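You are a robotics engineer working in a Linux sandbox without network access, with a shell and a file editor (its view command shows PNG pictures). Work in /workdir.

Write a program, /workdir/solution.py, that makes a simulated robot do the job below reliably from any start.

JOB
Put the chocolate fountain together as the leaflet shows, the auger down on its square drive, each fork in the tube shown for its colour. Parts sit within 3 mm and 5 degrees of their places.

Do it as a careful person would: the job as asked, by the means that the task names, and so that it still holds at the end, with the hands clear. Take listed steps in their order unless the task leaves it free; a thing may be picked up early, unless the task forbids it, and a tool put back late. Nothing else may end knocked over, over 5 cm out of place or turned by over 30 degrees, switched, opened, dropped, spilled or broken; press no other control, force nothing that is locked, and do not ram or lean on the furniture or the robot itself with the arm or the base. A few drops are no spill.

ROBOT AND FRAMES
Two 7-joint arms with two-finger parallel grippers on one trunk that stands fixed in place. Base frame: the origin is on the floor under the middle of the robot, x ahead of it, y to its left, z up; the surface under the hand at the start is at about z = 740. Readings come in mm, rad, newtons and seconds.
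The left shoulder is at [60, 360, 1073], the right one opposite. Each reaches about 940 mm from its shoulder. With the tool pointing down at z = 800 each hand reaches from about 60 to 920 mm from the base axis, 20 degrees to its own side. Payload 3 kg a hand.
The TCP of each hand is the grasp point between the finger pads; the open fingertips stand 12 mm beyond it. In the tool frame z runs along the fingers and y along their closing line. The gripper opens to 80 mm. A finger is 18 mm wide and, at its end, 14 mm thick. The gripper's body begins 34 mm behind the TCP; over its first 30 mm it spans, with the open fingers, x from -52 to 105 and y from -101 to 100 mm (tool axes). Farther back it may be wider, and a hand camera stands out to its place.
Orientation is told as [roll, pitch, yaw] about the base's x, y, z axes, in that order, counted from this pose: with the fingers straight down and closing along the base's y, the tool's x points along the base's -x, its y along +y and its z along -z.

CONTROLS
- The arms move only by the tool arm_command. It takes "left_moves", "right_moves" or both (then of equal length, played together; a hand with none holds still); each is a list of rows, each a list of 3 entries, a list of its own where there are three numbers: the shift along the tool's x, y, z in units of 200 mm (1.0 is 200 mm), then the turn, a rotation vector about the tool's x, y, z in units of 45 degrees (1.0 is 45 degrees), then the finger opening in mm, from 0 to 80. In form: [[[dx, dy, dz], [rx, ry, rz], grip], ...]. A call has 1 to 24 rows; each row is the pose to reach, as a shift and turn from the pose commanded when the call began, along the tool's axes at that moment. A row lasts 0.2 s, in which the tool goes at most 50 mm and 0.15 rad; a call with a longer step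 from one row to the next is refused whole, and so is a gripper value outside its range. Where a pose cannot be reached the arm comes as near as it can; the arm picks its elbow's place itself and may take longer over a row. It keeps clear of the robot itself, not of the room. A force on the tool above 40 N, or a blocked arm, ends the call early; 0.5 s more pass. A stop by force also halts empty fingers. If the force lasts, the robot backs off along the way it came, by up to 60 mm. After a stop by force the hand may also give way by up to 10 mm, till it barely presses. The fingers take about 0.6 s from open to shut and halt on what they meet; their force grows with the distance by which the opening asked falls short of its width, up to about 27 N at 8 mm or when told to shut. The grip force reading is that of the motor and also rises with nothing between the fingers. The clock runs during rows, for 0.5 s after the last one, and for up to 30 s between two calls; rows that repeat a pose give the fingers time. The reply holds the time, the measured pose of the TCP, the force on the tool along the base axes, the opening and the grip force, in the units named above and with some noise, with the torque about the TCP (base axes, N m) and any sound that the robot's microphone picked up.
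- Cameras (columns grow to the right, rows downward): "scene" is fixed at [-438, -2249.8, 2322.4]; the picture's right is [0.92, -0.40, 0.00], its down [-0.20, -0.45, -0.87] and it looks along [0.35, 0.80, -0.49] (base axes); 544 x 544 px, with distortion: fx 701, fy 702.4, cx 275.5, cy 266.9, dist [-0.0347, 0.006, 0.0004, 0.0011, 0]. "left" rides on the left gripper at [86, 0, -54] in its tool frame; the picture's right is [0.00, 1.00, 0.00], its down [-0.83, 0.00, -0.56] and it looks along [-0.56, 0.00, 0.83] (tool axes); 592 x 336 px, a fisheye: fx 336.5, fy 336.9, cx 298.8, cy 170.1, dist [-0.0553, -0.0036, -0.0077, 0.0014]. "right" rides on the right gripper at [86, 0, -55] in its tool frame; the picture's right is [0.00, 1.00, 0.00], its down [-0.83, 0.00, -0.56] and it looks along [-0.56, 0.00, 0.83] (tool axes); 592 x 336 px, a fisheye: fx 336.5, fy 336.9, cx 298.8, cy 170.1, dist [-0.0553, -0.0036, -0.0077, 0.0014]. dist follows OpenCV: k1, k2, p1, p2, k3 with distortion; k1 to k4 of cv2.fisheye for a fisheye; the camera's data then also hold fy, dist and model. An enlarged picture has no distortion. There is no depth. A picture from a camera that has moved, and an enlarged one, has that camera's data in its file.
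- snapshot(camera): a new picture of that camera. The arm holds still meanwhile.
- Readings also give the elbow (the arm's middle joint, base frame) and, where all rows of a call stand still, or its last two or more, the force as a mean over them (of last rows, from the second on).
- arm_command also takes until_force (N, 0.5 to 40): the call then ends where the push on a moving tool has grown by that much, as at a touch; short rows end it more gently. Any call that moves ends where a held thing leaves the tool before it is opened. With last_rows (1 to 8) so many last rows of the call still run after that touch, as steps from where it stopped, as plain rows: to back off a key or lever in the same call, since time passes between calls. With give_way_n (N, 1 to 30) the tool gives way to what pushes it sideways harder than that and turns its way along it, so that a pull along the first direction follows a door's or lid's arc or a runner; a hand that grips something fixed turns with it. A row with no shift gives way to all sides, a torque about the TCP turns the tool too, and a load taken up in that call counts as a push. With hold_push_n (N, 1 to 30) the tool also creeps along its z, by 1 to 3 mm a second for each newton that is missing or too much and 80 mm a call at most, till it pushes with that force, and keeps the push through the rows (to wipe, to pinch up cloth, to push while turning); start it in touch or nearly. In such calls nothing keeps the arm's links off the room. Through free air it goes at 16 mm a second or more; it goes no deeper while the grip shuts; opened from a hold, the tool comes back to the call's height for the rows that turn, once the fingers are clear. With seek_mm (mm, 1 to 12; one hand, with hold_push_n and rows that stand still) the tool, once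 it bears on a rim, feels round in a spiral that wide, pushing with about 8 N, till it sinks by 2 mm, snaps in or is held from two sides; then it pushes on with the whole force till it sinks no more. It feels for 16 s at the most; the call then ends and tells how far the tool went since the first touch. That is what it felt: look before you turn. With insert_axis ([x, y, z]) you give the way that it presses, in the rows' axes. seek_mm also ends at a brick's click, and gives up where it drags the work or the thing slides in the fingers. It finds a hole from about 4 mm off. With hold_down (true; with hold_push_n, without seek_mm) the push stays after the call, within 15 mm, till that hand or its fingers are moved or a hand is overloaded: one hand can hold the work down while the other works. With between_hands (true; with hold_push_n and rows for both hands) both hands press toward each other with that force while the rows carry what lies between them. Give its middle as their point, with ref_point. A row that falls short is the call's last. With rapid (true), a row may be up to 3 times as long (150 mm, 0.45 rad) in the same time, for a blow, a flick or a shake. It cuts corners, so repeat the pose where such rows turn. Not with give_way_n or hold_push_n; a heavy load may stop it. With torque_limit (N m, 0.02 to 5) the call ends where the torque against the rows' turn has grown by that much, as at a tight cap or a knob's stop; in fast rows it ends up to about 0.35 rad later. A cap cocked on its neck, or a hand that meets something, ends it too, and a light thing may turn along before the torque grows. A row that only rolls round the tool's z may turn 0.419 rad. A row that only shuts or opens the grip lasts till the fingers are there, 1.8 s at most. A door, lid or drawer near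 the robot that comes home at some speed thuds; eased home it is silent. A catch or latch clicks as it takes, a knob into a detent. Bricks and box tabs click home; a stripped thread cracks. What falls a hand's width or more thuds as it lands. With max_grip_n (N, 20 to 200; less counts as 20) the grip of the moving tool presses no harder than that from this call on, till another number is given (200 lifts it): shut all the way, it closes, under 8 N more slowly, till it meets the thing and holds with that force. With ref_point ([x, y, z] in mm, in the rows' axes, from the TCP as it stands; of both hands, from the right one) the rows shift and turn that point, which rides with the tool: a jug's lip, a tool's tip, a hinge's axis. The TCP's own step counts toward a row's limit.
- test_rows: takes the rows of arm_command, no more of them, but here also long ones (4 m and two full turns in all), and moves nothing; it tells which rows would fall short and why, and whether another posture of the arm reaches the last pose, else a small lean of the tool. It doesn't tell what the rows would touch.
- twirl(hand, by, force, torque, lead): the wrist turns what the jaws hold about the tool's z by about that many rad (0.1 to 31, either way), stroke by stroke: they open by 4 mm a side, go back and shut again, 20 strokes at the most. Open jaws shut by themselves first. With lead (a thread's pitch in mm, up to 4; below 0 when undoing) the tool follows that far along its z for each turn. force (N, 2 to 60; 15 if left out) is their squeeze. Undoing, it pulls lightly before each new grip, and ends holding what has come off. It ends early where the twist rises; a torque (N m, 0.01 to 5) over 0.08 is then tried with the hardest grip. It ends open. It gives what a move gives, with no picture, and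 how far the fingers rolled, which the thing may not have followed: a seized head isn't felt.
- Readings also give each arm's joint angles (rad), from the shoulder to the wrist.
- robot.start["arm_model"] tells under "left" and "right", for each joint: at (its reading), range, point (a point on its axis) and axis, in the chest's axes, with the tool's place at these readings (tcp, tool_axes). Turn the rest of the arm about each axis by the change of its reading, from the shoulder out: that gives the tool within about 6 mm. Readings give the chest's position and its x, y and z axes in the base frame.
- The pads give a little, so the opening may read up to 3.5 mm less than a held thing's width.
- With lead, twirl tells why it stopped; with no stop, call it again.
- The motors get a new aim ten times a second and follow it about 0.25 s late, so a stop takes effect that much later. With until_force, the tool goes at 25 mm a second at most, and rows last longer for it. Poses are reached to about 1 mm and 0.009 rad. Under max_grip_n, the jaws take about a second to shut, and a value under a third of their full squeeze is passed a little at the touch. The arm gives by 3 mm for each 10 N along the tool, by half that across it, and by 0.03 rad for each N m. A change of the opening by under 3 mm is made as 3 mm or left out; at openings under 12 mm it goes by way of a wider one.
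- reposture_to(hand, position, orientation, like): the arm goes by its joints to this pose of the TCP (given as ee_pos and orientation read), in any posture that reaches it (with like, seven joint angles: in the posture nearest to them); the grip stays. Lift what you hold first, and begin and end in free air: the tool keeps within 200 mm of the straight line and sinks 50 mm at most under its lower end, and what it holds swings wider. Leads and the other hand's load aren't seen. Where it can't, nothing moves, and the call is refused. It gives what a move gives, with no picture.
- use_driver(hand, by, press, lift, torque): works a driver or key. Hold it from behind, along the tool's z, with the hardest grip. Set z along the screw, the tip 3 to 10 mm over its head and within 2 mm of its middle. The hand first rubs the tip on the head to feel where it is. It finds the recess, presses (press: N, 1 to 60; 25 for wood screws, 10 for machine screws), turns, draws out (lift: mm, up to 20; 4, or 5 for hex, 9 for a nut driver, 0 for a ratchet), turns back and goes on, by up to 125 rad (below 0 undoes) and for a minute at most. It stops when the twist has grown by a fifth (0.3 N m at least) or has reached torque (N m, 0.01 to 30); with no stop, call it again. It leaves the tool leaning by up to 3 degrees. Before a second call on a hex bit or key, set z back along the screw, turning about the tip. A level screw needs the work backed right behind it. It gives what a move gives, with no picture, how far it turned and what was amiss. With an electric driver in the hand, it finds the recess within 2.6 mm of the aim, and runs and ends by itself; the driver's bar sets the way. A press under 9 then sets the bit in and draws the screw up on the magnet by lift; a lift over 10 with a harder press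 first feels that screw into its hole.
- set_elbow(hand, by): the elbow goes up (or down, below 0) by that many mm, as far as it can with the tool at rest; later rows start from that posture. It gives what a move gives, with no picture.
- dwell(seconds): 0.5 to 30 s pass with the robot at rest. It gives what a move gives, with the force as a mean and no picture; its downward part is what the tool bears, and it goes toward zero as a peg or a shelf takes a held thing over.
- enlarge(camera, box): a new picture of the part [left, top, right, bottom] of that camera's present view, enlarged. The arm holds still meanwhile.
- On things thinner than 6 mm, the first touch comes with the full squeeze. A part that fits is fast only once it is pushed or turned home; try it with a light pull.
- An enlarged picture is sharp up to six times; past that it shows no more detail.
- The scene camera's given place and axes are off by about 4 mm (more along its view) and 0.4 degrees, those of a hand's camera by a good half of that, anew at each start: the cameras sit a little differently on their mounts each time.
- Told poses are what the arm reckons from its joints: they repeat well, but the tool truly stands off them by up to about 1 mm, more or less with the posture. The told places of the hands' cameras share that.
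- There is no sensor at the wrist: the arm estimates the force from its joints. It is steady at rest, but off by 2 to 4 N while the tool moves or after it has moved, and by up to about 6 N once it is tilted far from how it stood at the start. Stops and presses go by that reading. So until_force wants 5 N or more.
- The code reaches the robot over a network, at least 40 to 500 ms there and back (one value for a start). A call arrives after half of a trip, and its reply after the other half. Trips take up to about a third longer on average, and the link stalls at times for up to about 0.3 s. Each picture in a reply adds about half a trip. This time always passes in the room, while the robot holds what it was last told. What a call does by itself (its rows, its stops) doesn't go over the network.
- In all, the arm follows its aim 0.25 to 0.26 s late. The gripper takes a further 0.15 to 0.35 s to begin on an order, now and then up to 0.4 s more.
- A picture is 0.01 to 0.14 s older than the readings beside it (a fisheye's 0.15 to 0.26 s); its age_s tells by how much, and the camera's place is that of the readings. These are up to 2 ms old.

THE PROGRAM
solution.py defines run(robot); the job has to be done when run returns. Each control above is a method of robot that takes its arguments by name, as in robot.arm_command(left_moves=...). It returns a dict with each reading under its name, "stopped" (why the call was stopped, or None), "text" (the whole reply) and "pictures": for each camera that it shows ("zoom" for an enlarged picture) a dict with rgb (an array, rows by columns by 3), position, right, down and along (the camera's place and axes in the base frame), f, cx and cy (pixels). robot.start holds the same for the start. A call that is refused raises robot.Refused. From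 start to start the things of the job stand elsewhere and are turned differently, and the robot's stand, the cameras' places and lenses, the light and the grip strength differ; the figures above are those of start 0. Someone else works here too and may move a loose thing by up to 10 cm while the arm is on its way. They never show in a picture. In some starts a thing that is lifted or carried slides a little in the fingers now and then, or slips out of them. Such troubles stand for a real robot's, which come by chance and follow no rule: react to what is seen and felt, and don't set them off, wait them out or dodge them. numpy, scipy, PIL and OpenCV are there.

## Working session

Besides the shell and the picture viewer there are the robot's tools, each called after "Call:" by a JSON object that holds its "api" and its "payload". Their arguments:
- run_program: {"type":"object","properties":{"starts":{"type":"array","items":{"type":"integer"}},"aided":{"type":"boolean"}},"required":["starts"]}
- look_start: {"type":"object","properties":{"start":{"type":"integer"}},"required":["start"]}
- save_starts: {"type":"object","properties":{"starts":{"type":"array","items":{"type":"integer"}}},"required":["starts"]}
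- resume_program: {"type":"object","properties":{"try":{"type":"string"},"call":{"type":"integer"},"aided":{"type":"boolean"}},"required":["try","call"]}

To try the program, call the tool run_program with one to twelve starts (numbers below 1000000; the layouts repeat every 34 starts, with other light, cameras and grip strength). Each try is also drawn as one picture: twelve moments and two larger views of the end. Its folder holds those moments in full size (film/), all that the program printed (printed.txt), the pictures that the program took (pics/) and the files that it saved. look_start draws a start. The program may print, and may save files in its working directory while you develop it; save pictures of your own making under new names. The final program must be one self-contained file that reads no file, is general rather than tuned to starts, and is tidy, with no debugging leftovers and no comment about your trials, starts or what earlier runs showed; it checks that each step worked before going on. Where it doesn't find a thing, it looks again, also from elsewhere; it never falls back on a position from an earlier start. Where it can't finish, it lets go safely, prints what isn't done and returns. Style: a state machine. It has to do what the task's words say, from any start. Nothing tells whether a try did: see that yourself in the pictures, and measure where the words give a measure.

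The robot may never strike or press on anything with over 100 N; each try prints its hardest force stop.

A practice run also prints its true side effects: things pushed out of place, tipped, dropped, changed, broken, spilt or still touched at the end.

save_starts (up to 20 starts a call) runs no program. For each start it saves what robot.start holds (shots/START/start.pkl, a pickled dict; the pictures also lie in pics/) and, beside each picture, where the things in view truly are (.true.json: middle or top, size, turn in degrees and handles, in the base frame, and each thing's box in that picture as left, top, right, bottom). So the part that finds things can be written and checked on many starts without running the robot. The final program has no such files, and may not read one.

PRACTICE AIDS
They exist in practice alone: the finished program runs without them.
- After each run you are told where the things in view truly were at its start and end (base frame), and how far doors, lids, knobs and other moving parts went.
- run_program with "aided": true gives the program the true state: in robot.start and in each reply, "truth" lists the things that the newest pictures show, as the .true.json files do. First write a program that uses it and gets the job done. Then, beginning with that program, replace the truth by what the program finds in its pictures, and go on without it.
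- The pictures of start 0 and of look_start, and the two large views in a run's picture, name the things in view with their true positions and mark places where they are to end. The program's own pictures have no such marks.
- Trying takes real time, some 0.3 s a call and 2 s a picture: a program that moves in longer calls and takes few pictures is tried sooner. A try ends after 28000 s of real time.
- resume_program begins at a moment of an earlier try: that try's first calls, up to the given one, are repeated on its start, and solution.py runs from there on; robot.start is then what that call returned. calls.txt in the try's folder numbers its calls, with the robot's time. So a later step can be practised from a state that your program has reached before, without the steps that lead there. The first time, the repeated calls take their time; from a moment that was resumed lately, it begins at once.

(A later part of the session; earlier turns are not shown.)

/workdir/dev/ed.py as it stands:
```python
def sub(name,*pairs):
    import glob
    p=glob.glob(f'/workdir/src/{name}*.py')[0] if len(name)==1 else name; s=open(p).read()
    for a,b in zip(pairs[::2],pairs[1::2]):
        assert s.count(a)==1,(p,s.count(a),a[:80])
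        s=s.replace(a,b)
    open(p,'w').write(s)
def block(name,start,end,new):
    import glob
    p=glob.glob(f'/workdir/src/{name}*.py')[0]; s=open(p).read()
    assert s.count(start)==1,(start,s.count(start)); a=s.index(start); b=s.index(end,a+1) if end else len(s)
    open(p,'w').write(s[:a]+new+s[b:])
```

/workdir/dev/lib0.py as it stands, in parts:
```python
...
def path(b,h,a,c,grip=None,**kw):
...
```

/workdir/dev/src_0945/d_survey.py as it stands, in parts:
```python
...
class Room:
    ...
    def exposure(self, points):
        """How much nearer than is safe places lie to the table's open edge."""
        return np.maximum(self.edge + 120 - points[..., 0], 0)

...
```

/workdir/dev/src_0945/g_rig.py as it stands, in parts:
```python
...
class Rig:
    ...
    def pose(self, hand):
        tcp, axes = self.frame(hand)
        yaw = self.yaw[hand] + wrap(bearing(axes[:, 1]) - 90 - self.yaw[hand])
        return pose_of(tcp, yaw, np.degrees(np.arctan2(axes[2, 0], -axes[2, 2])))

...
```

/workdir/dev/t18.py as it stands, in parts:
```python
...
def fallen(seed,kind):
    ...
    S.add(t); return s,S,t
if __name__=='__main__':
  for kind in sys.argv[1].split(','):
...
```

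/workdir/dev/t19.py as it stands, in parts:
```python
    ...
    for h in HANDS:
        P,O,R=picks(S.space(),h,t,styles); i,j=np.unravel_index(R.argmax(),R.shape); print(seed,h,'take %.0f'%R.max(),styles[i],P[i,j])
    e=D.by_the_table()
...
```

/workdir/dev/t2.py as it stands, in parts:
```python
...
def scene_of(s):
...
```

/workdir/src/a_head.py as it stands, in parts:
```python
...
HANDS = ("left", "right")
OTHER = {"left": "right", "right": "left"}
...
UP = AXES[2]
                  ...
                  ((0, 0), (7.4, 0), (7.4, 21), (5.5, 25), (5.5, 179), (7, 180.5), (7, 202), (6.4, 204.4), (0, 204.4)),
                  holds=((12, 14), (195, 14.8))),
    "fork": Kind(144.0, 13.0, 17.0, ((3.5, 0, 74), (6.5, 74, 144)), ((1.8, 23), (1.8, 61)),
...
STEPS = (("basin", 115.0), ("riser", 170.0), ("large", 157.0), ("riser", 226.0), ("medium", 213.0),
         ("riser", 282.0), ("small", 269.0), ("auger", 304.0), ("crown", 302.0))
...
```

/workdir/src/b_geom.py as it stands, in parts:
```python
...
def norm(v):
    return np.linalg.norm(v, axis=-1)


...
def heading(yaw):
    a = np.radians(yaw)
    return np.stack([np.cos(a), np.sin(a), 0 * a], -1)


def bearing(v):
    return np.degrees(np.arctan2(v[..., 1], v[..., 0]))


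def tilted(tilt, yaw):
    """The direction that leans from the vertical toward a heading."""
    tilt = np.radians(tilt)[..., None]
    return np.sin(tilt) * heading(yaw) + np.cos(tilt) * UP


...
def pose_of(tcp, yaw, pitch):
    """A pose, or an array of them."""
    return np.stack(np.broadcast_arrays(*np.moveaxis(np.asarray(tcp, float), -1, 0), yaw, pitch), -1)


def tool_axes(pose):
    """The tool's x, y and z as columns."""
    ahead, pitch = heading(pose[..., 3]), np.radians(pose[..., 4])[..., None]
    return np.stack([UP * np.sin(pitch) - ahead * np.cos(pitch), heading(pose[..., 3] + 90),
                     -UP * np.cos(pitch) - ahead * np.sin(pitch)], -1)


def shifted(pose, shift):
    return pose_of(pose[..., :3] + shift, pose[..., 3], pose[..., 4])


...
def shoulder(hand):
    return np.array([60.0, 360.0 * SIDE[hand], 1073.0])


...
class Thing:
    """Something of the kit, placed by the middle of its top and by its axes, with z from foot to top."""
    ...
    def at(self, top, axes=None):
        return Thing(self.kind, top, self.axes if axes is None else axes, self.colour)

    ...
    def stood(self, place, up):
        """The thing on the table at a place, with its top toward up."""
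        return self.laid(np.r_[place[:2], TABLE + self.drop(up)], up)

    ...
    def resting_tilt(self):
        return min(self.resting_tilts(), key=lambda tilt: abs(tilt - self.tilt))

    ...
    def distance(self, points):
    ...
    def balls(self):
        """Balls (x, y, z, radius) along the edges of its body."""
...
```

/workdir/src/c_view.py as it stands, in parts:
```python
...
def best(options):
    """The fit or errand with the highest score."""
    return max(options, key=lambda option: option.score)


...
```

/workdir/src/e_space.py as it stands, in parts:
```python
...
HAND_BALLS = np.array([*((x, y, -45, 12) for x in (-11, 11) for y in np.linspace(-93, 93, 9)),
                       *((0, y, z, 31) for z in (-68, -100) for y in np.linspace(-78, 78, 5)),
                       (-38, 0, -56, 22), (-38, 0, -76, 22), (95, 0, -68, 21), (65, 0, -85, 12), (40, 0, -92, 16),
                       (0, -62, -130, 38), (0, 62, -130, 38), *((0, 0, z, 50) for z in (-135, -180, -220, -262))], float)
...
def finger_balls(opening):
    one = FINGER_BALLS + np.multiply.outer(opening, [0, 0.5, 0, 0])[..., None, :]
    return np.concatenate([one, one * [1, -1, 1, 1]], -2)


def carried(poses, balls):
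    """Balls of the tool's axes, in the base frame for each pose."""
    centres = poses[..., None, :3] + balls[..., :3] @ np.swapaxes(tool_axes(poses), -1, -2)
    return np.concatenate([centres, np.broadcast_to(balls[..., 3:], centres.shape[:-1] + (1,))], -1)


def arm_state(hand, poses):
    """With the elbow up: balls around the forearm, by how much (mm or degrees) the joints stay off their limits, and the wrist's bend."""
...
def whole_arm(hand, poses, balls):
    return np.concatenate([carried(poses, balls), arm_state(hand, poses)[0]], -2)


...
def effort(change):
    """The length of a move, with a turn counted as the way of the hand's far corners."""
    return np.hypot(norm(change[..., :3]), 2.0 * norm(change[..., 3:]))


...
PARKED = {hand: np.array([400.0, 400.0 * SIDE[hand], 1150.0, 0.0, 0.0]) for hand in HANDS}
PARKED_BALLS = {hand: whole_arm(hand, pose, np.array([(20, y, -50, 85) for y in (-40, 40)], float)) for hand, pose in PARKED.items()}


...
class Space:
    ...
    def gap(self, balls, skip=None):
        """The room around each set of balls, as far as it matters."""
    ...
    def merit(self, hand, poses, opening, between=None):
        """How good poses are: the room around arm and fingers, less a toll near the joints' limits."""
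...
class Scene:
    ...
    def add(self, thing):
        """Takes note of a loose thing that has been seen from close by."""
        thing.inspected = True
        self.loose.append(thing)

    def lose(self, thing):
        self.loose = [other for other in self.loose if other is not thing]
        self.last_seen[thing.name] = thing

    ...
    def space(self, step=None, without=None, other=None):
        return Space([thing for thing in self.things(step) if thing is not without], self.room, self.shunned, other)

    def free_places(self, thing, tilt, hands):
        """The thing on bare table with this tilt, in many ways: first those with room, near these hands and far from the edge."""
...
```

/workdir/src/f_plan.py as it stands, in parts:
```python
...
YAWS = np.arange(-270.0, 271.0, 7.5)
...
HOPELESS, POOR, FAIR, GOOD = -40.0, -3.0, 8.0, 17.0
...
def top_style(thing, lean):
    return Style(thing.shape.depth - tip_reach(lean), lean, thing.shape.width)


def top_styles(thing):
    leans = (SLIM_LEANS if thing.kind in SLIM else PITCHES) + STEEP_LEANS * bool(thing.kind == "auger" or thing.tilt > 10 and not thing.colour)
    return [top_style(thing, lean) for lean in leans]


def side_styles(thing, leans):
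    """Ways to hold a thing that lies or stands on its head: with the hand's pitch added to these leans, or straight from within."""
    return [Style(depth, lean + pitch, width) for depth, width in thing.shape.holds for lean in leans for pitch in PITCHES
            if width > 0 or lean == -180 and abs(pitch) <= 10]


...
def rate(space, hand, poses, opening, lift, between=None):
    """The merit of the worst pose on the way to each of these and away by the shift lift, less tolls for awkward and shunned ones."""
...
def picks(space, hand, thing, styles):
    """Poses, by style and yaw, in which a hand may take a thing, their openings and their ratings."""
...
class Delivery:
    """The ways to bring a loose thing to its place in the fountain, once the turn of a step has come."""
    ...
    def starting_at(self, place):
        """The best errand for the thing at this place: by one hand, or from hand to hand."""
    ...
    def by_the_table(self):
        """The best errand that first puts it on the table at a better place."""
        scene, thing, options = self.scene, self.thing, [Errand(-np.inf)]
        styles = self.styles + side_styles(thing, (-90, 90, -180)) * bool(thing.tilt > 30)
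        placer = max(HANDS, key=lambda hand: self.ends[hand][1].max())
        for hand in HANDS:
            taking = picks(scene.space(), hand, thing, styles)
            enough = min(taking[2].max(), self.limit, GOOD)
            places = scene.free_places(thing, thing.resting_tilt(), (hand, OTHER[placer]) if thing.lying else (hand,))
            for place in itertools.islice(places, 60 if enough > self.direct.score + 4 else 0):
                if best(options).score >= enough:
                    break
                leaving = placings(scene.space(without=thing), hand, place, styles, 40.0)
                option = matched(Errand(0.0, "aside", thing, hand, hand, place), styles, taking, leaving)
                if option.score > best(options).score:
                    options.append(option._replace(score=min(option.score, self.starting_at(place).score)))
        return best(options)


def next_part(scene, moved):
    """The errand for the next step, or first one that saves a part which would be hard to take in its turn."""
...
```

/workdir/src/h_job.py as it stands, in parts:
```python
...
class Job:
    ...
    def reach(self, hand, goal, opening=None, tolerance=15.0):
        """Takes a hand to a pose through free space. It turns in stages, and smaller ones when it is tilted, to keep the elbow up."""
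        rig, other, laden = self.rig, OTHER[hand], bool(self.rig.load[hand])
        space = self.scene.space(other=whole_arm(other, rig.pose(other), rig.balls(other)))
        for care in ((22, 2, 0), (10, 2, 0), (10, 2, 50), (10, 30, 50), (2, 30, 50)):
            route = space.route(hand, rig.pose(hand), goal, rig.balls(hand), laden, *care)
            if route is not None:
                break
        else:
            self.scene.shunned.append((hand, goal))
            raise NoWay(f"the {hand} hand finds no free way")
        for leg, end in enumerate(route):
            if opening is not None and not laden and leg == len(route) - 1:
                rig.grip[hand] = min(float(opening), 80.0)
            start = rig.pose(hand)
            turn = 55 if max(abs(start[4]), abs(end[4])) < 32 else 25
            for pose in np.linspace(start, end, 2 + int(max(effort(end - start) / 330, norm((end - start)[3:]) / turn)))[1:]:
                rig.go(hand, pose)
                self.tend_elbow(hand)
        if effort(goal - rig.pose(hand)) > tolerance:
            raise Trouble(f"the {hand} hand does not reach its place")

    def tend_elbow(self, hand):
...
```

```bash
cd /workdir && python - <<'E'
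import sys; sys.path.insert(0,'dev')
from ed import *
sub('a','(195, 14.8)','(202, 14.8)')
sub('e','''PARKED_BALLS = {hand: whole_arm(hand, pose, np.array([(20, y, -50, 85) for y in (-40, 40)], float)) for hand, pose in PARKED.items()}
''','''PARKED_BALLS = {hand: np.r_[whole_arm(hand, pose, np.array([(20, y, -50, 85) for y in (-40, 40)], float)),
                            [np.r_[shoulder(hand) + rise * UP, 120] for rise in (0, 160)]] for hand, pose in PARKED.items()}
''')
sub('h','''        if effort(goal - rig.pose(hand)) > tolerance:
            raise''','''        if effort(goal - rig.pose(hand)) > tolerance:
            self.scene.shunned.append((hand, goal))
            raise''')
sub('f','''            places = scene.free_places(thing, thing.resting_tilt(), (hand, OTHER[placer]) if thing.lying else (hand,))
            for place in itertools.islice(places, 60 if enough > self.direct.score + 4 else 0):
                if best(options).score >= enough:
                    break
''','''            places = [*itertools.islice(scene.free_places(thing, 0.0, (hand,)), 15 * (thing.lying and not thing.colour)),
                      *itertools.islice(scene.free_places(thing, thing.resting_tilt(), (hand, OTHER[placer]) if thing.lying else (hand,)), 60)]
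            for place in places:
                if max(best(options).score, self.direct.score + 4) >= enough:
                    break
''')
E
cat > dev/t20.py <<'E'
from t18 import *
def setup(s,step,th):
    S=scene_of(s)
    for i in range(step):
        S.lose(min((t for t in S.loose if t.kind==STEPS[i][0]),key=lambda t:norm(t.middle[:2]-S.base.top[:2]))); S.built+=1
    S.lose(min((t for t in S.loose if t.kind==th.kind),key=lambda t:norm(t.middle[:2]-S.base.top[:2]))); S.add(th); return S
def rep(S,t,styles):
    for h in HANDS:
        P,O,R=picks(S.space(),h,t,styles); i,j=np.unravel_index(R.argmax(),R.shape); p=P[i,j]; sp=S.space()
        print('  ',h,'take %.0f'%R.max(),np.round(styles[i]),p,'hand %.0f arm %.0f fing %.0f slack %.0f'%(sp.gap(carried(p,HAND_BALLS)),sp.gap(arm_state(h,p)[0]),sp.gap(carried(p,finger_balls(O[i,j])),t),arm_state(h,p)[1]))
if __name__=='__main__':
  t=Thing('crown',[612.6,-58.6,786.]); S=setup(308%34,8,t); rep(S,t,top_styles(t)); rep(S,t,[top_style(t,l) for l in (55,60,-25,-35,-42,-48,-55)])
  for yaw in range(0,360,45):
    t=Thing('small',[0,0,0]).stood(np.array([788,226.]),tilted(119.,float(yaw))); S=setup(312%34,6,t); print(yaw); rep(S,t,side_styles(t,(-180,)))
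  t=Thing('riser',[0,0,0]).stood(np.array([293,-462.]),tilted(90.,157.)); S=setup(311%34,5,t); e=next_part(S,Counter()); print(e.score,e.purpose,e.hand,e.placer,e.pick)
  t=Thing('auger',[0,0,0]).stood(np.array([401,248.]),tilted(90.,0.)); S=setup(306%34,7,t); e=next_part(S,Counter()); print(e.score,e.purpose,e.hand,e.placer,e.pick,e.drop,e.target.tilt)
E
python dev/t20.py
```

```text
   left take -19 [-1. 24. 57.] [613. -59. 787. -90.  24.] hand -16 arm 33 fing -3 slack 50
   right take -18 [ 1. -8. 57.] [613. -59. 785.  90.  -8.] hand -15 arm 19 fing 2 slack 41
   left take -43 [ -1. -25.  57.] [ 613.  -59.  787. -240.  -25.] hand -20 arm 32 fing -3 slack 6
   right take -23 [ 0. 60. 57.] [615. -64. 786. -68.  60.] hand -15 arm 128 fing -1 slack 77
0
   left take -10 [  14. -188.  -10.] [ 790.  226.  767. -172.   53.] hand 11 arm 122 fing 22 slack 12
   right take -567 [  14. -180.  -10.] [790. 226. 767. 180.  61.] hand 6 arm -31 fing 22 slack -54
45
   left take -29 [  14. -188.  -10.] [ 790.  228.  767. -150.   52.] hand 4 arm 97 fing 22 slack 46
   right take -555 [  14. -188.  -10.] [ 790.  228.  767. -135.   53.] hand -13 arm -46 fing 22 slack -43
90
   left take -48 [  14. -188.  -10.] [ 788.  228.  767. -128.   47.] hand -4 arm 1 fing 21 slack 75
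   right take -577 [  14. -180.  -10.] [ 788.  228.  767. -105.   60.] hand -2 arm -41 fing 22 slack -51
135
   left take -63 [  14. -188.  -10.] [ 786.  228.  767. -105.   34.] hand -4 arm 4 fing 21 slack 50
   right take -614 [  14. -170.  -10.] [ 786.  228.  767. -105.   52.] hand -4 arm -34 fing 22 slack -52
180
   left take -114 [  14. -170.  -10.] [ 786.  226.  767. -120.  -32.] hand -47 arm 27 fing 21 slack 12
   right take -687 [  14. -188.  -10.] [786. 226. 767. -60.  34.] hand -4 arm -25 fing 21 slack -128
225
   left take -75 [  14. -188.  -10.] [786. 224. 767.  75.  49.] hand -36 arm 16 fing 22 slack 16
   right take -761 [  14. -188.  -10.] [786. 224. 767. 105.  34.] hand -22 arm 26 fing 21 slack -190
270
   left take -51 [  14. -188.  -10.] [788. 224. 767.  90.  53.] hand -40 arm 24 fing 22 slack 46
   right take -665 [  14. -180.  -10.] [788. 224. 767. 150.  42.] hand -3 arm 21 fing 21 slack -104
315
   left take -21 [  14. -180.  -10.] [790. 224. 767. 135.  61.] hand -8 arm 69 fing 22 slack 28
   right take -604 [  14. -170.  -10.] [790. 224. 767. 180.  62.] hand -4 arm -31 fing 22 slack -52
5.378408392469487 aside right right [ 312. -470.  762.  -23.   30.]
9.905560452195836 aside left left [501. 248. 756.   0.  42.] [460. 210. 943. -90. -48.] 0.0
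```

```bash
cd /workdir && cat > dev/t21.py <<'E'
from t20 import *
PUSH=60.
def plan_nudge(D):
    scene,thing=D.scene,D.thing; space,options=scene.space(),[]
    for way in heading(np.arange(0.,360.,22.5)):
        moved=thing.at(thing.top+PUSH*way); path=space.gap(thing.balls()+np.linspace(0.2,1,5)[:,None,None]*np.r_[PUSH*way,0]+[0,0,8,0],thing)
        if path.min()<-2 or scene.room.exposure(moved.middle)>60: continue
        ray=thing.middle-np.arange(140,0,-2.)[:,None]*way; tip=ray[np.argmax(thing.distance(ray)<21)]
        poses=pose_of(tip,YAWS[::2],np.array([0,24,45,-15,-30])[:,None]); poses=shifted(poses,-12*tool_axes(poses)[...,2]+(0.15*np.abs(poses[...,4:]))*UP).reshape(-1,5)
        nxt=None
        for hand in HANDS:
            r=np.minimum(rate(space,hand,poses,0.,40*UP),np.min([space.merit(hand,shifted(poses,s*(PUSH+10)*way),0.,thing) for s in (0.5,1)],0))
            if r.max()>POOR:
                if nxt is None: nxt=max(D.starting_at(moved).score,max(picks(scene.space(without=thing),h,moved,D.styles+side_styles(thing,(-90,90,-180))*bool(thing.tilt>30))[2].max() for h in HANDS))
                options.append((min(r.max(),10)+0.5*np.clip(nxt,-60,15),r.max(),nxt,hand,poses[r.argmax()],bearing(way)))
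    return max(options,key=lambda o:o[0],default=None)
def tell(name,S,t):
    D=Delivery(S,t,S.built); t0=time.time(); o=plan_nudge(D)
    print(name,t.middle,'tilt %.0f direct %.0f'%(t.tilt,D.direct.score),'->',o and 'push %.0f next %.0f %s %s dir %.0f'%o[1:],'%.0fs'%(time.time()-t0),flush=True)
t=Thing('crown',[612.6,-58.6,786.]); tell('308',setup(308%34,8,t),t)
t=Thing('small',[0,0,0]).stood(np.array([788,226.]),tilted(119.,200.)); tell('312',setup(312%34,6,t),t)
for kind,seeds in dict(crown=(0,11,13,15,18,20,29,30,34,36,38),riser=(18,29,34),fork=(3,33),small=(1,4,5,9,10,14,38),medium=(5,7,13,27)).items():
    for seed in seeds:
        s,S,t=fallen(seed,kind); tell(f'{kind}{seed}',S,t)
E
timeout 550 python dev/t21.py
```

```text
308 [613. -59. 770.] tilt 0 direct -18 -> None 0s
312 [788. 226. 768.] tilt 119 direct -84 -> push 15 next -78 left [ 759.  274.  783. -165.   45.] dir -67 1s
crown0 [772. -49. 756.] tilt 0 direct -23 -> None 0s
crown11 [779. -16. 765.] tilt 79 direct -39 -> push 8 next -10 right [779. -71. 781. -90.  45.] dir 90 1s
crown13 [844. 116. 756.] tilt 180 direct -26 -> None 0s
crown15 [827. -87. 756.] tilt 180 direct -12 -> None 0s
crown18 [814.  49. 756.] tilt 0 direct -20 -> None 0s
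crown20 [820. 135. 765.] tilt 79 direct -39 -> None 0s
crown29 [ 727. -150.  765.] tilt 79 direct -27 -> push -1 next 13 right [ 686. -140.  781.  -75.   45.] dir -22 1s
crown30 [712.  57. 765.] tilt 79 direct -33 -> push 10 next -26 left [ 717.  114.  780. -150.  -30.] dir -90 1s
crown34 [763.   4. 765.] tilt 79 direct -16 -> push -3 next -4 left [765.  54. 781.  75.  45.] dir -90 1s
crown36 [685.  45. 765.] tilt 79 direct -19 -> push 5 next -11 left [675.  88. 781.  60.  45.] dir -67 1s
crown38 [773. -11. 756.] tilt 0 direct -16 -> None 1s
riser18 [752. -47. 762.] tilt 90 direct -24 -> push -1 next -9 right [701. -77. 778. -75.  45.] dir 23 1s
riser29 [ 717. -159.  762.] tilt 90 direct -29 -> push 9 next -0 right [ 670. -183.  777. -105.   24.] dir 23 1s
riser34 [ 531. -153.  762.] tilt 90 direct -22 -> push 13 next 20 left [ 578. -178.  777. -120.   24.] dir 158 4s
fork3 [582.  -3. 746.] tilt 90 direct -38 -> push 1 next 13 right [650.  56. 761. 135. -30.] dir -135 2s
fork33 [616. -79. 746.] tilt 90 direct -14 -> push 14 next 15 right [682. -24. 762. -45.  45.] dir -135 5s
small1 [805. 108. 756.] tilt 180 direct -18 -> push -1 next -50 left [783. 164. 771. -75. -30.] dir -67 0s
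small4 [751. 229. 768.] tilt 118 direct -99 -> push 5 next -45 left [ 769.  175.  782. -150.   24.] dir 112 1s
small5 [665. 218. 768.] tilt 118 direct -49 -> push 3 next -20 left [642. 165. 781. -90. -15.] dir 68 2s
small9 [831. 226. 768.] tilt 118 direct -28 -> push 2 next -50 left [807. 169. 780. -30.   0.] dir 68 0s
small10 [644. 119. 768.] tilt 118 direct -54 -> push 4 next -38 left [671. 104. 783.  45.  45.] dir 135 1s
small14 [495. -77. 768.] tilt 118 direct -61 -> push 12 next -48 left [ 446.  -66.  783. -120.   45.] dir -22 1s
small38 [684. 164. 756.] tilt 180 direct -17 -> None 0s
medium5 [795. 421. 757.] tilt 180 direct -22 -> push 2 next 19 left [771. 365. 772.  75.  24.] dir 68 1s
medium7 [833. 398. 757.] tilt 180 direct -17 -> None 0s
medium13 [872. 439. 757.] tilt 180 direct -19 -> push 6 next -533 left [823. 488. 771. -60. -15.] dir -45 0s
medium27 [793.  33. 757.] tilt 180 direct -21 -> push -1 next -45 left [793. 104. 772.  90.  24.] dir -90 0s
```

```bash
cd /workdir; ls; ls dev; ls runs | tail -20; wc -l src/*.py; cat dev/build.sh
```

```text
__pycache__
dev
old
pics
runs
shots
solution.py
src
src_v1
start0
v
b1.py
b2.py
b3.py
build.sh
common.py
e1.py
e10.py
e11.py
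e12.py
e13.py
e14.py
e15.py
e16.py
e17.py
e18.py
e2.py
e3.py
e4.py
e5.py
e6.py
e7.py
e8.py
e9.py
ed.py
final_v1.py
kin.py
lay.py
lib0.py
lib1.py
m2.py
m3.py
meas.py
mont.py
mos.py
off.py
off2.py
ov.py
p1.py
p2.py
p3.py
p4.py
p5.py
p6.py
s1.sh
show.py
src_0945
sum.py
t1.py
t10.py
t11.py
t12.py
t13.py
t14.py
t15.py
t16.py
t17.py
t18.py
t19.py
t2.py
t20.py
t21.py
t3.py
t4.py
t5.py
t6.py
t7.py
t8.py
t9.py
v1.py
v10.py
v2.py
v3.py
v4.py
v5.py
v6.py
v7.py
v8.py
v9.py
w1.py
w10.py
w11.py
w2.py
w3.py
w4.py
w5.py
w6.py
w7.py
w8.py
w9.py
wrap.py
x1.py
x2.py
x3.py
x4.py
x5.py
x6.py
x7.py
x8.py
y1.py
030_start29
030_start3
030_start31
030_start33
030_start6
030_start9
031_start33
032_start33
033_start301
033_start302
033_start303
033_start304
033_start305
033_start306
033_start307
033_start308
033_start309
033_start310
033_start311
033_start312
   102 src/a_head.py
   272 src/b_geom.py
   324 src/c_view.py
   179 src/d_survey.py
   246 src/e_space.py
   281 src/f_plan.py
   155 src/g_rig.py
   556 src/h_job.py
  2115 total
#!/bin/bash
cd /workdir
if [ "$1" = final ]; then cat src/*.py > solution.py; else cat src/*.py dev/wrap.py $1 > solution.py; fi
python -m py_compile solution.py && python -m pyflakes solution.py 2>/dev/null | head; wc -l solution.py
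```

```bash
cd /workdir; cat src/a_head.py src/b_geom.py
```

```text
"""Assembles the chocolate fountain of the leaflet with two arms.

Lengths are in mm and angles in degrees. A pose is [x, y, z, yaw, pitch] of the TCP: the fingers
always close along a level line, yaw is the heading from the hand's camera to the TCP (it is not
wrapped, so it also tells how far the wrist is wound), and a positive pitch raises the camera.
"""
import contextlib
import functools
import itertools
from collections import Counter, namedtuple

import cv2
import numpy as np
from scipy.ndimage import minimum_filter1d
from scipy.optimize import least_squares
from scipy.sparse.csgraph import dijkstra
from scipy.spatial.transform import Rotation

HANDS = ("left", "right")
OTHER = {"left": "right", "right": "left"}
SIDE = {"left": 1.0, "right": -1.0}
AXES = np.eye(3)
UP = AXES[2]
TABLE = 740.0

# A hand's camera in the tool's axes: its place, and a line of sight that passes clear of the fingers.
CAMERA, SIGHT = np.array([86.0, 0.0, -54.0]), np.array([-0.5, 0.0, 0.866])


class Trouble(Exception):
    """A step has not worked out."""


class NoWay(Trouble):
    """A step cannot be planned."""


# ------------------------------------------------------------------------------------- the kit

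# Heights count from a thing's foot. width: what the fingers close on, with their tips depth below its top.
# body: (radius, from, to, and maybe x, y) of the cylinders that enclose it. section: (radius, height) along
# its surface, up the outside. marks: the rings that show from afar. holds: (depth, width) of other places to grip;
# a width below 0 is the opening at which the fingers brace it from within.
Kind = namedtuple("Kind", "height width depth body section marks holds", defaults=[()] * 4)

TUBE_PLACES = [(126.0, y) for y in (57.0, 19.0, -19.0, -57.0)]
TUBE_TOP = 94.0


def tier(height, skirt):
    shares = np.linspace(1, 0, 6)
    dome = np.stack([22.55 + (skirt - 22.55) * shares, (height - 12) * (1 - shares ** 1.7)], -1)
    inside = (dome * [0.85, 0.9])[:0:-1]
    return Kind(height, 45.0, 11.0, ((skirt, 0, 12), (0.8 * skirt, 12, 22), (23, 22, height)),
                ((19.15, height - 1), *inside, *dome, (22.55, height), (19.15, height), (19.15, height - 1)),
                ((19.2, height), (skirt, 0)), ((14, -10.3),))


KINDS = {
    "base": Kind(100.0, 0.0, 0.0, ((76, 0, 40), (72, 40, 85), (15, 85, 115), (14, 14, 65, 0, -76),
                                   *((8, 0, TUBE_TOP, *place) for place in TUBE_PLACES),
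                                   *((36, 0, 14, x, y) for x in (-55, 60, 117) for y in (-55, 55))),
                 ((0, 85), (14.4, 85), (14.4, 97), (12.4, 100), (0, 100)), ((15, 97), (64, 85))),
    "basin": Kind(30.0, 36.4, 12.0, ((75, 0, 15), (95, 15, 40)),
                  ((15.2, 0), (62, 0), (74, 6), (86, 20), (94.4, 40), (92.2, 40), (83, 22), (72, 9), (60, 3), (22.5, 3),
                   (22.5, 16), (18.7, 16), (18.5, 26), (17.4, 30), (15.2, 30), (15.2, 1)), ((93.2, 40), (93.2, 40), (15, 30))),
    "riser": Kind(69.0, 36.4, 22.0, ((23, 0, 40), (19, 40, 69)),
                  ((19.2, 14), (19.2, 0), (22.5, 0), (22.5, 40), (18.5, 40), (18.5, 66), (17.5, 69), (15.3, 69), (15.3, 14)),
                  ((15, 69), (15, 69), (22.5, 40)), ((55, 45), (42, 45), (14, 36.4))),
    "large": tier(36.0, 66.0),
    "medium": tier(34.0, 53.0),
    "small": tier(33.0, 40.0),
    "crown": Kind(33.0, 57.0, 14.0, ((23, 0, 20), (29, 20, 33)),
                  ((19.2, 14), (19.2, 0), (22.5, 0), (22.5, 18), (29.05, 33), (27.35, 33), (21, 20), (19.2, 14)),
                  ((28.3, 33),), ((33, 45),)),
    "auger": Kind(205.0, 14.0, 17.0, ((14, 0, 170), (7, 170, 205)),
                  ((0, 0), (7.4, 0), (7.4, 21), (5.5, 25), (5.5, 179), (7, 180.5), (7, 202), (6.4, 204.4), (0, 204.4)),
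                  holds=((12, 14), (202, 14.8))),
    "fork": Kind(144.0, 13.0, 17.0, ((3.5, 0, 74), (6.5, 74, 144)), ((1.8, 23), (1.8, 61)),
                 holds=((50, 13), (58, 13), (30, 13), (9, 13), (131, 7))),
    "pot": Kind(75.0, 0.0, 0.0, ((26, 0, 15), (19, 15, 75)), ((26, 0), (26, 3), (18.6, 30), (18.6, 75), (16, 75), (16, 8)), ((17, 75), (26, 2))),
    "tube": Kind(0.0, 0.0, 0.0, (), ((8, -3), (8, 0), (5.5, 0), (5.5, -3))),
}
TIERS = ("large", "medium", "small")
HOLLOW, SLIM = ("basin", "riser", "crown", *TIERS), ("auger", "fork")
LYING_TILTS = {"riser": 90.0, "crown": 79.0, "small": 118.0, "auger": 90.0, "fork": 90.0}
HANDLE_LENGTH = 70.0
FORK_BEDS = (20.0, 6.5)
POT_FLOOR = 8.0
FLIGHT_RADIUS, FLIGHT_THICKNESS, FLIGHT_PITCH, FLIGHT_TOP, FLIGHT_TURNS = 13.8, 1.6, 25.83, -36.4, 6

# The leaflet's steps: each part, and how high over the table its top stands once it is seated.
STEPS = (("basin", 115.0), ("riser", 170.0), ("large", 157.0), ("riser", 226.0), ("medium", 213.0),
         ("riser", 282.0), ("small", 269.0), ("auger", 304.0), ("crown", 302.0))

# The leaflet leans on its stand. Its plan shows the forks in a column, the one at the base's +y on top.
LEAFLET_WIDTH, LEAFLET_LENGTH, LEAFLET_DEPTH, LEAFLET_LEAN = 420.0, 297.0, 193.0, 27.0
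MARKS_ASIDE, MARKS_UP = 155.0, np.array([68.7, 54.4, 40.1, 25.9])

# The hues of the handles, and of what else lies about.
COLOURS = {"red": (1.95, -1.36), "yellow": (2.15, 1.36), "green": (0.1, 1.76), "blue": (-1.1, 0.0)}
NEUTRALS = {"wood": (0.8, 0.2), "dark wood": (1.4, 0.16), "steel": (0.15, 0.1)}


# ------------------------------------------------------------------------------------ geometry

def norm(v):
    return np.linalg.norm(v, axis=-1)


def unit(v):
    return v / np.maximum(norm(v), 1e-9)[..., None]


def dot(a, b):
    return (a * b).sum(-1)


def wrap(angle, period=360.0):
    return (angle + period / 2) % period - period / 2


def heading(yaw):
    a = np.radians(yaw)
    return np.stack([np.cos(a), np.sin(a), 0 * a], -1)


def bearing(v):
    return np.degrees(np.arctan2(v[..., 1], v[..., 0]))


def tilted(tilt, yaw):
    """The direction that leans from the vertical toward a heading."""
    tilt = np.radians(tilt)[..., None]
    return np.sin(tilt) * heading(yaw) + np.cos(tilt) * UP


def turned(yaw):
    return Rotation.from_euler("z", yaw, degrees=True).as_matrix()


def frame_about(up, ahead):
    """Axes as columns, with z along up and x as near to ahead as can be."""
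    side = unit(np.cross(up, ahead))
    return np.stack([np.cross(side, up), side, up], -1)


def leaning(up):
    """Axes as columns, with z along up and y level."""
    return frame_about(up, UP + 1e-4 * AXES[0])


def pose_of(tcp, yaw, pitch):
    """A pose, or an array of them."""
    return np.stack(np.broadcast_arrays(*np.moveaxis(np.asarray(tcp, float), -1, 0), yaw, pitch), -1)


def tool_axes(pose):
    """The tool's x, y and z as columns."""
    ahead, pitch = heading(pose[..., 3]), np.radians(pose[..., 4])[..., None]
    return np.stack([UP * np.sin(pitch) - ahead * np.cos(pitch), heading(pose[..., 3] + 90),
                     -UP * np.cos(pitch) - ahead * np.sin(pitch)], -1)


def shifted(pose, shift):
    return pose_of(pose[..., :3] + shift, pose[..., 3], pose[..., 4])


def backed(pose, by=55.0):
    """The pose from which a hand looks at what it is about to grip, and to which it draws back."""
    return shifted(pose, -by * tool_axes(pose)[..., 2])


def sampled(image, pixels):
    """A picture's values at places given as column and row."""
    count = pixels.size // 2
    grid = np.zeros((count // 2048 + 1, 2048, 2), np.float32)
    grid.reshape(-1, 2)[:count] = pixels.reshape(-1, 2)
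    values = cv2.remap(image, grid, None, cv2.INTER_LINEAR, borderMode=cv2.BORDER_REPLICATE)
    return values.reshape(grid.size // 2, -1)[:count].reshape(pixels.shape[:-1] + image.shape[2:])


def shoulder(hand):
    return np.array([60.0, 360.0 * SIDE[hand], 1073.0])


# -------------------------------------------------------------------------------------- things

# A wire is a pair of arrays: points on a thing's edges, and the directions along them. What shows
# depends on the eye, which is given in the thing's own axes.
GRAZING = -0.6


def circle(radius, height, count):
    angles = np.arange(count) * 360.0 / count
    return radius * heading(angles) + height * UP, heading(angles + 90)


def segment(a, b, count):
    return np.linspace(a, b, count), np.tile(unit(b - a), (count, 1))


def joined(wires):
    return tuple(np.concatenate(part) for part in zip(*wires))


@functools.cache
def section_field(kind):
    """How far places lie outside a kind's section, two to the mm from 100 under its foot."""
    corners = (np.array(KINDS[kind].section) + [0, 100]) * 2
    solid = cv2.fillPoly(np.zeros((800, 400), np.uint8), [corners.round().astype(np.int32)], 1)
    return (cv2.distanceTransform(1 - solid, cv2.DIST_L2, 5) - cv2.distanceTransform(solid, cv2.DIST_L2, 5) + solid) / 2


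def section_distance(kind, points):
    return sampled(section_field(kind), 2 * np.stack([np.hypot(points[..., 0], points[..., 1]), points[..., 2] + 100], -1))


def rays(points, eye):
    return points[:, None] + np.arange(2, 140, 1.2)[:, None] * unit(eye - points)[:, None]


def turned_wire(kind, eye):
    """The creases and the outline of a kind's section, as far as it doesn't hide them itself."""
    section, height = np.array(KINDS[kind].section, float), KINDS[kind].height
    steps, eye = np.diff(section, axis=0), eye + height * UP
    sharp = dot(unit(steps[1:]), unit(steps[:-1])) < 0.85
    wires = [circle(radius, z, int(np.clip(3 * radius, 24, 48))) for radius, z in section[1:-1][sharp]]
    for start, step in zip(section, steps):
        count = 1 + int(norm(step) / 3.5)
        r, z = (start + (np.arange(count)[:, None] + 0.5) / count * step).T
        grazing = (r + step[0] / (step[1] or 1e-9) * (eye[2] - z)) / (norm(eye[:2]) + 1e-9)
        r, z, aside = r[np.abs(grazing) < 1], z[np.abs(grazing) < 1], np.degrees(np.arccos(grazing[np.abs(grazing) < 1]))
        for out in (heading(bearing(eye) - aside), heading(bearing(eye) + aside)):
            points = r[:, None] * out + z[:, None] * UP
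            wires.append((points, unit(np.cross(step[1] * out - step[0] * UP, eye - points))))
    points, along = joined(wires)
    shown = section_distance(kind, rays(points, eye)).min(1) > GRAZING
    return points[shown] - height * UP, along[shown]


def rod(a, b, radius, eye, count=8):
    along = unit(b - a)
    toward = eye - a - along * dot(eye - a, along)
    near = min(radius / norm(toward), 0.9)
    sides = [radius * (near * unit(toward) + way * np.sqrt(1 - near ** 2) * np.cross(along, unit(toward))) for way in (-1, 1)]
    return joined(segment(a + side, b + side, count) for side in sides)


def tube_wires():
    rims = [circle(radius, TUBE_TOP - KINDS["base"].height, 24) for radius, _ in KINDS["tube"].section[1:-1]]
    return [(points + np.r_[place, 0], along) for place in TUBE_PLACES for points, along in rims]


def auger_wire(eye):
    """The auger's core and the rim of its flight, a right-handed screw that ends on top along x, as far as they show."""
    angles = -np.arange(0, 360 * FLIGHT_TURNS, 9.0)
    rim = FLIGHT_RADIUS * heading(angles) + UP * (FLIGHT_TOP + FLIGHT_PITCH * angles / 360)[:, None]
    along = unit(2 * np.pi * FLIGHT_RADIUS * heading(angles + 90) + FLIGHT_PITCH * UP)
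    points, along = joined([turned_wire("auger", eye), (rim, along), (rim - FLIGHT_THICKNESS * UP, along)])
    sight = np.concatenate([points[:, None], rays(points, eye)], 1)
    turns = (sight[..., 2] + FLIGHT_THICKNESS / 2 - FLIGHT_TOP) / FLIGHT_PITCH
    within = (norm(sight[..., :2]) < FLIGHT_RADIUS - 0.3) & (turns < 0.05) & (turns > -FLIGHT_TURNS - 0.05)
    crossed = np.diff(np.floor(turns - np.unwrap(bearing(sight), period=360) / 360)) != 0
    shown = ~(crossed & within[:, 1:]).any(1) & (section_distance("auger", sight + KINDS["auger"].height * UP).min(1) > GRAZING)
    return points[shown], along[shown]


def tine_wires(eye):
    return [rod(np.array([0, 2.9 * way, -128.0]), np.array([0, 2.7 * way, -141.0]), 0.65, eye, 3) for way in (-1, 1)]


def handle_wires(eye):
    """The outline of a fork's handle, a rounded square bar."""
    rounding, middle = 3.5, -HANDLE_LENGTH / 2 * UP
    half = np.array([KINDS["fork"].width, KINDS["fork"].width, HANDLE_LENGTH]) / 2
    corners = (half - rounding) * np.array(list(itertools.product((-1, 1), repeat=3))) + middle
    seen = (corners - eye) @ frame_about(unit(middle - eye), np.array([0.3, 1.0, 0.2]))
    outline = corners[cv2.convexHull((seen[:, :2] / seen[:, 2:]).astype(np.float32), returnPoints=False)[:, 0]]
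    wires = []
    for a, b in zip(outline, np.roll(outline, 1, 0)):
        out = unit(np.cross(b - a, a - eye))
        out *= rounding * np.sign(dot(out, a - middle))
        wires.append(segment(a + out, b + out, 20 if norm(b - a) > 20 else 8))
    return wires


def name_of(kind, colour=None):
    return f"{colour} fork" if colour else f"{kind} tier" if kind in TIERS else kind


class Thing:
    """Something of the kit, placed by the middle of its top and by its axes, with z from foot to top."""

    def __init__(self, kind, top, axes=AXES, colour=None):
        self.kind, self.top, self.axes, self.colour = kind, np.asarray(top, float), axes, colour
        self.shape, self.up = KINDS[kind], axes[:, 2]
        self.foot = self.top - self.shape.height * self.up
        self.middle, self.tilt = (self.top + self.foot) / 2, np.degrees(np.arccos(np.clip(self.up[2], -1, 1)))
        self.lying, self.size = abs(self.up[2]) < 0.7, max([self.shape.height / 2, *(body[0] for body in self.shape.body)])
        self.inspected = False
        self.name = name_of(kind, colour)

    def at(self, top, axes=None):
        return Thing(self.kind, top, self.axes if axes is None else axes, self.colour)

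    def laid(self, middle, up, spin=0.0):
        """The thing with its middle at a place and its top toward up."""
        return self.at(middle + self.shape.height / 2 * up, leaning(up) @ turned(spin))

    def stood(self, place, up):
        """The thing on the table at a place, with its top toward up."""
        return self.laid(np.r_[place[:2], TABLE + self.drop(up)], up)

    def resting_tilts(self):
        standing = [0.0] * (self.kind != "fork") + [180.0] * (self.kind in HOLLOW)
        return standing + ([LYING_TILTS[self.kind]] if self.kind in LYING_TILTS else [])

    def resting_tilt(self):
        return min(self.resting_tilts(), key=lambda tilt: abs(tilt - self.tilt))

    def rests_on_table(self):
        return abs(self.tilt - self.resting_tilt()) < 6 and abs(self.middle[2] - self.drop(self.up) - TABLE) < 4.5

    def stands_on_table(self):
        return self.kind not in SLIM and self.tilt < 0.3 and abs(self.foot[2] - TABLE) < 1

    def into(self, origin, axes):
        return self.at((self.top - origin) @ axes, axes.T @ self.axes)

    def out_of(self, origin, axes):
        return self.at(origin + axes @ self.top, axes @ self.axes)

    def wire(self, camera, among=()):
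        """The edges that show from a place, in the base frame, without those that other things hide."""
        eye = (camera - self.top) @ self.axes
        wires = [auger_wire(eye) if self.kind == "auger" else turned_wire(self.kind, eye)]
        if self.kind == "base":
            wires += tube_wires()
        elif self.kind == "fork":
            wires += handle_wires(eye) + tine_wires(eye)
        points, along = (part @ self.axes.T for part in joined(wires))
        sight, shown = rays(self.top + points, camera), np.ones(len(points), bool)
        for other in among:
            if norm(other.top - self.top) > 0.01:
                shown &= other.distance(sight).min(1) > GRAZING
        shown |= shown.sum() < 12
        return self.top + points[shown], along[shown]

    def distance(self, points):
        points = ((points - self.foot) @ self.axes).astype(np.float32)
        if self.kind in HOLLOW:
            return section_distance(self.kind, points)
        (x, y, z), least = np.moveaxis(points, -1, 0), np.inf
        for radius, low, high, *aside in self.shape.body:
            a, b = (np.hypot(x - aside[0], y - aside[1]) if aside else np.hypot(x, y)) - radius, np.maximum(low - z, z - high)
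            least = np.minimum(least, np.hypot(np.maximum(a, 0), np.maximum(b, 0)) + np.minimum(np.maximum(a, b), 0))
        return least

    def drop(self, up):
        """How far it reaches under its middle when its top is toward up."""
        outline = self.shape.section if self.kind in HOLLOW else [(r, z) for r, *ends in self.shape.body for z in ends]
        radius, height = np.array(outline, float).T
        return (radius * norm(up[..., :2])[..., None] + (self.shape.height / 2 - height) * up[..., 2:]).max(-1)

    def balls(self):
        """Balls (x, y, z, radius) along the edges of its body."""
        balls = []
        for radius, low, high, *aside in self.shape.body:
            size = min(radius if radius < 15 else 7.0, (high - low) / 2)
            for z in np.linspace(low + size, high - size, 1 + int((high - low) / 18)):
                ring = circle(radius - size, z, 1 + int((radius - size) / 4))[0] + np.r_[aside or (0, 0), 0]
                balls += [np.r_[self.foot + self.axes @ point, size] for point in ring]
        return np.array(balls)
```

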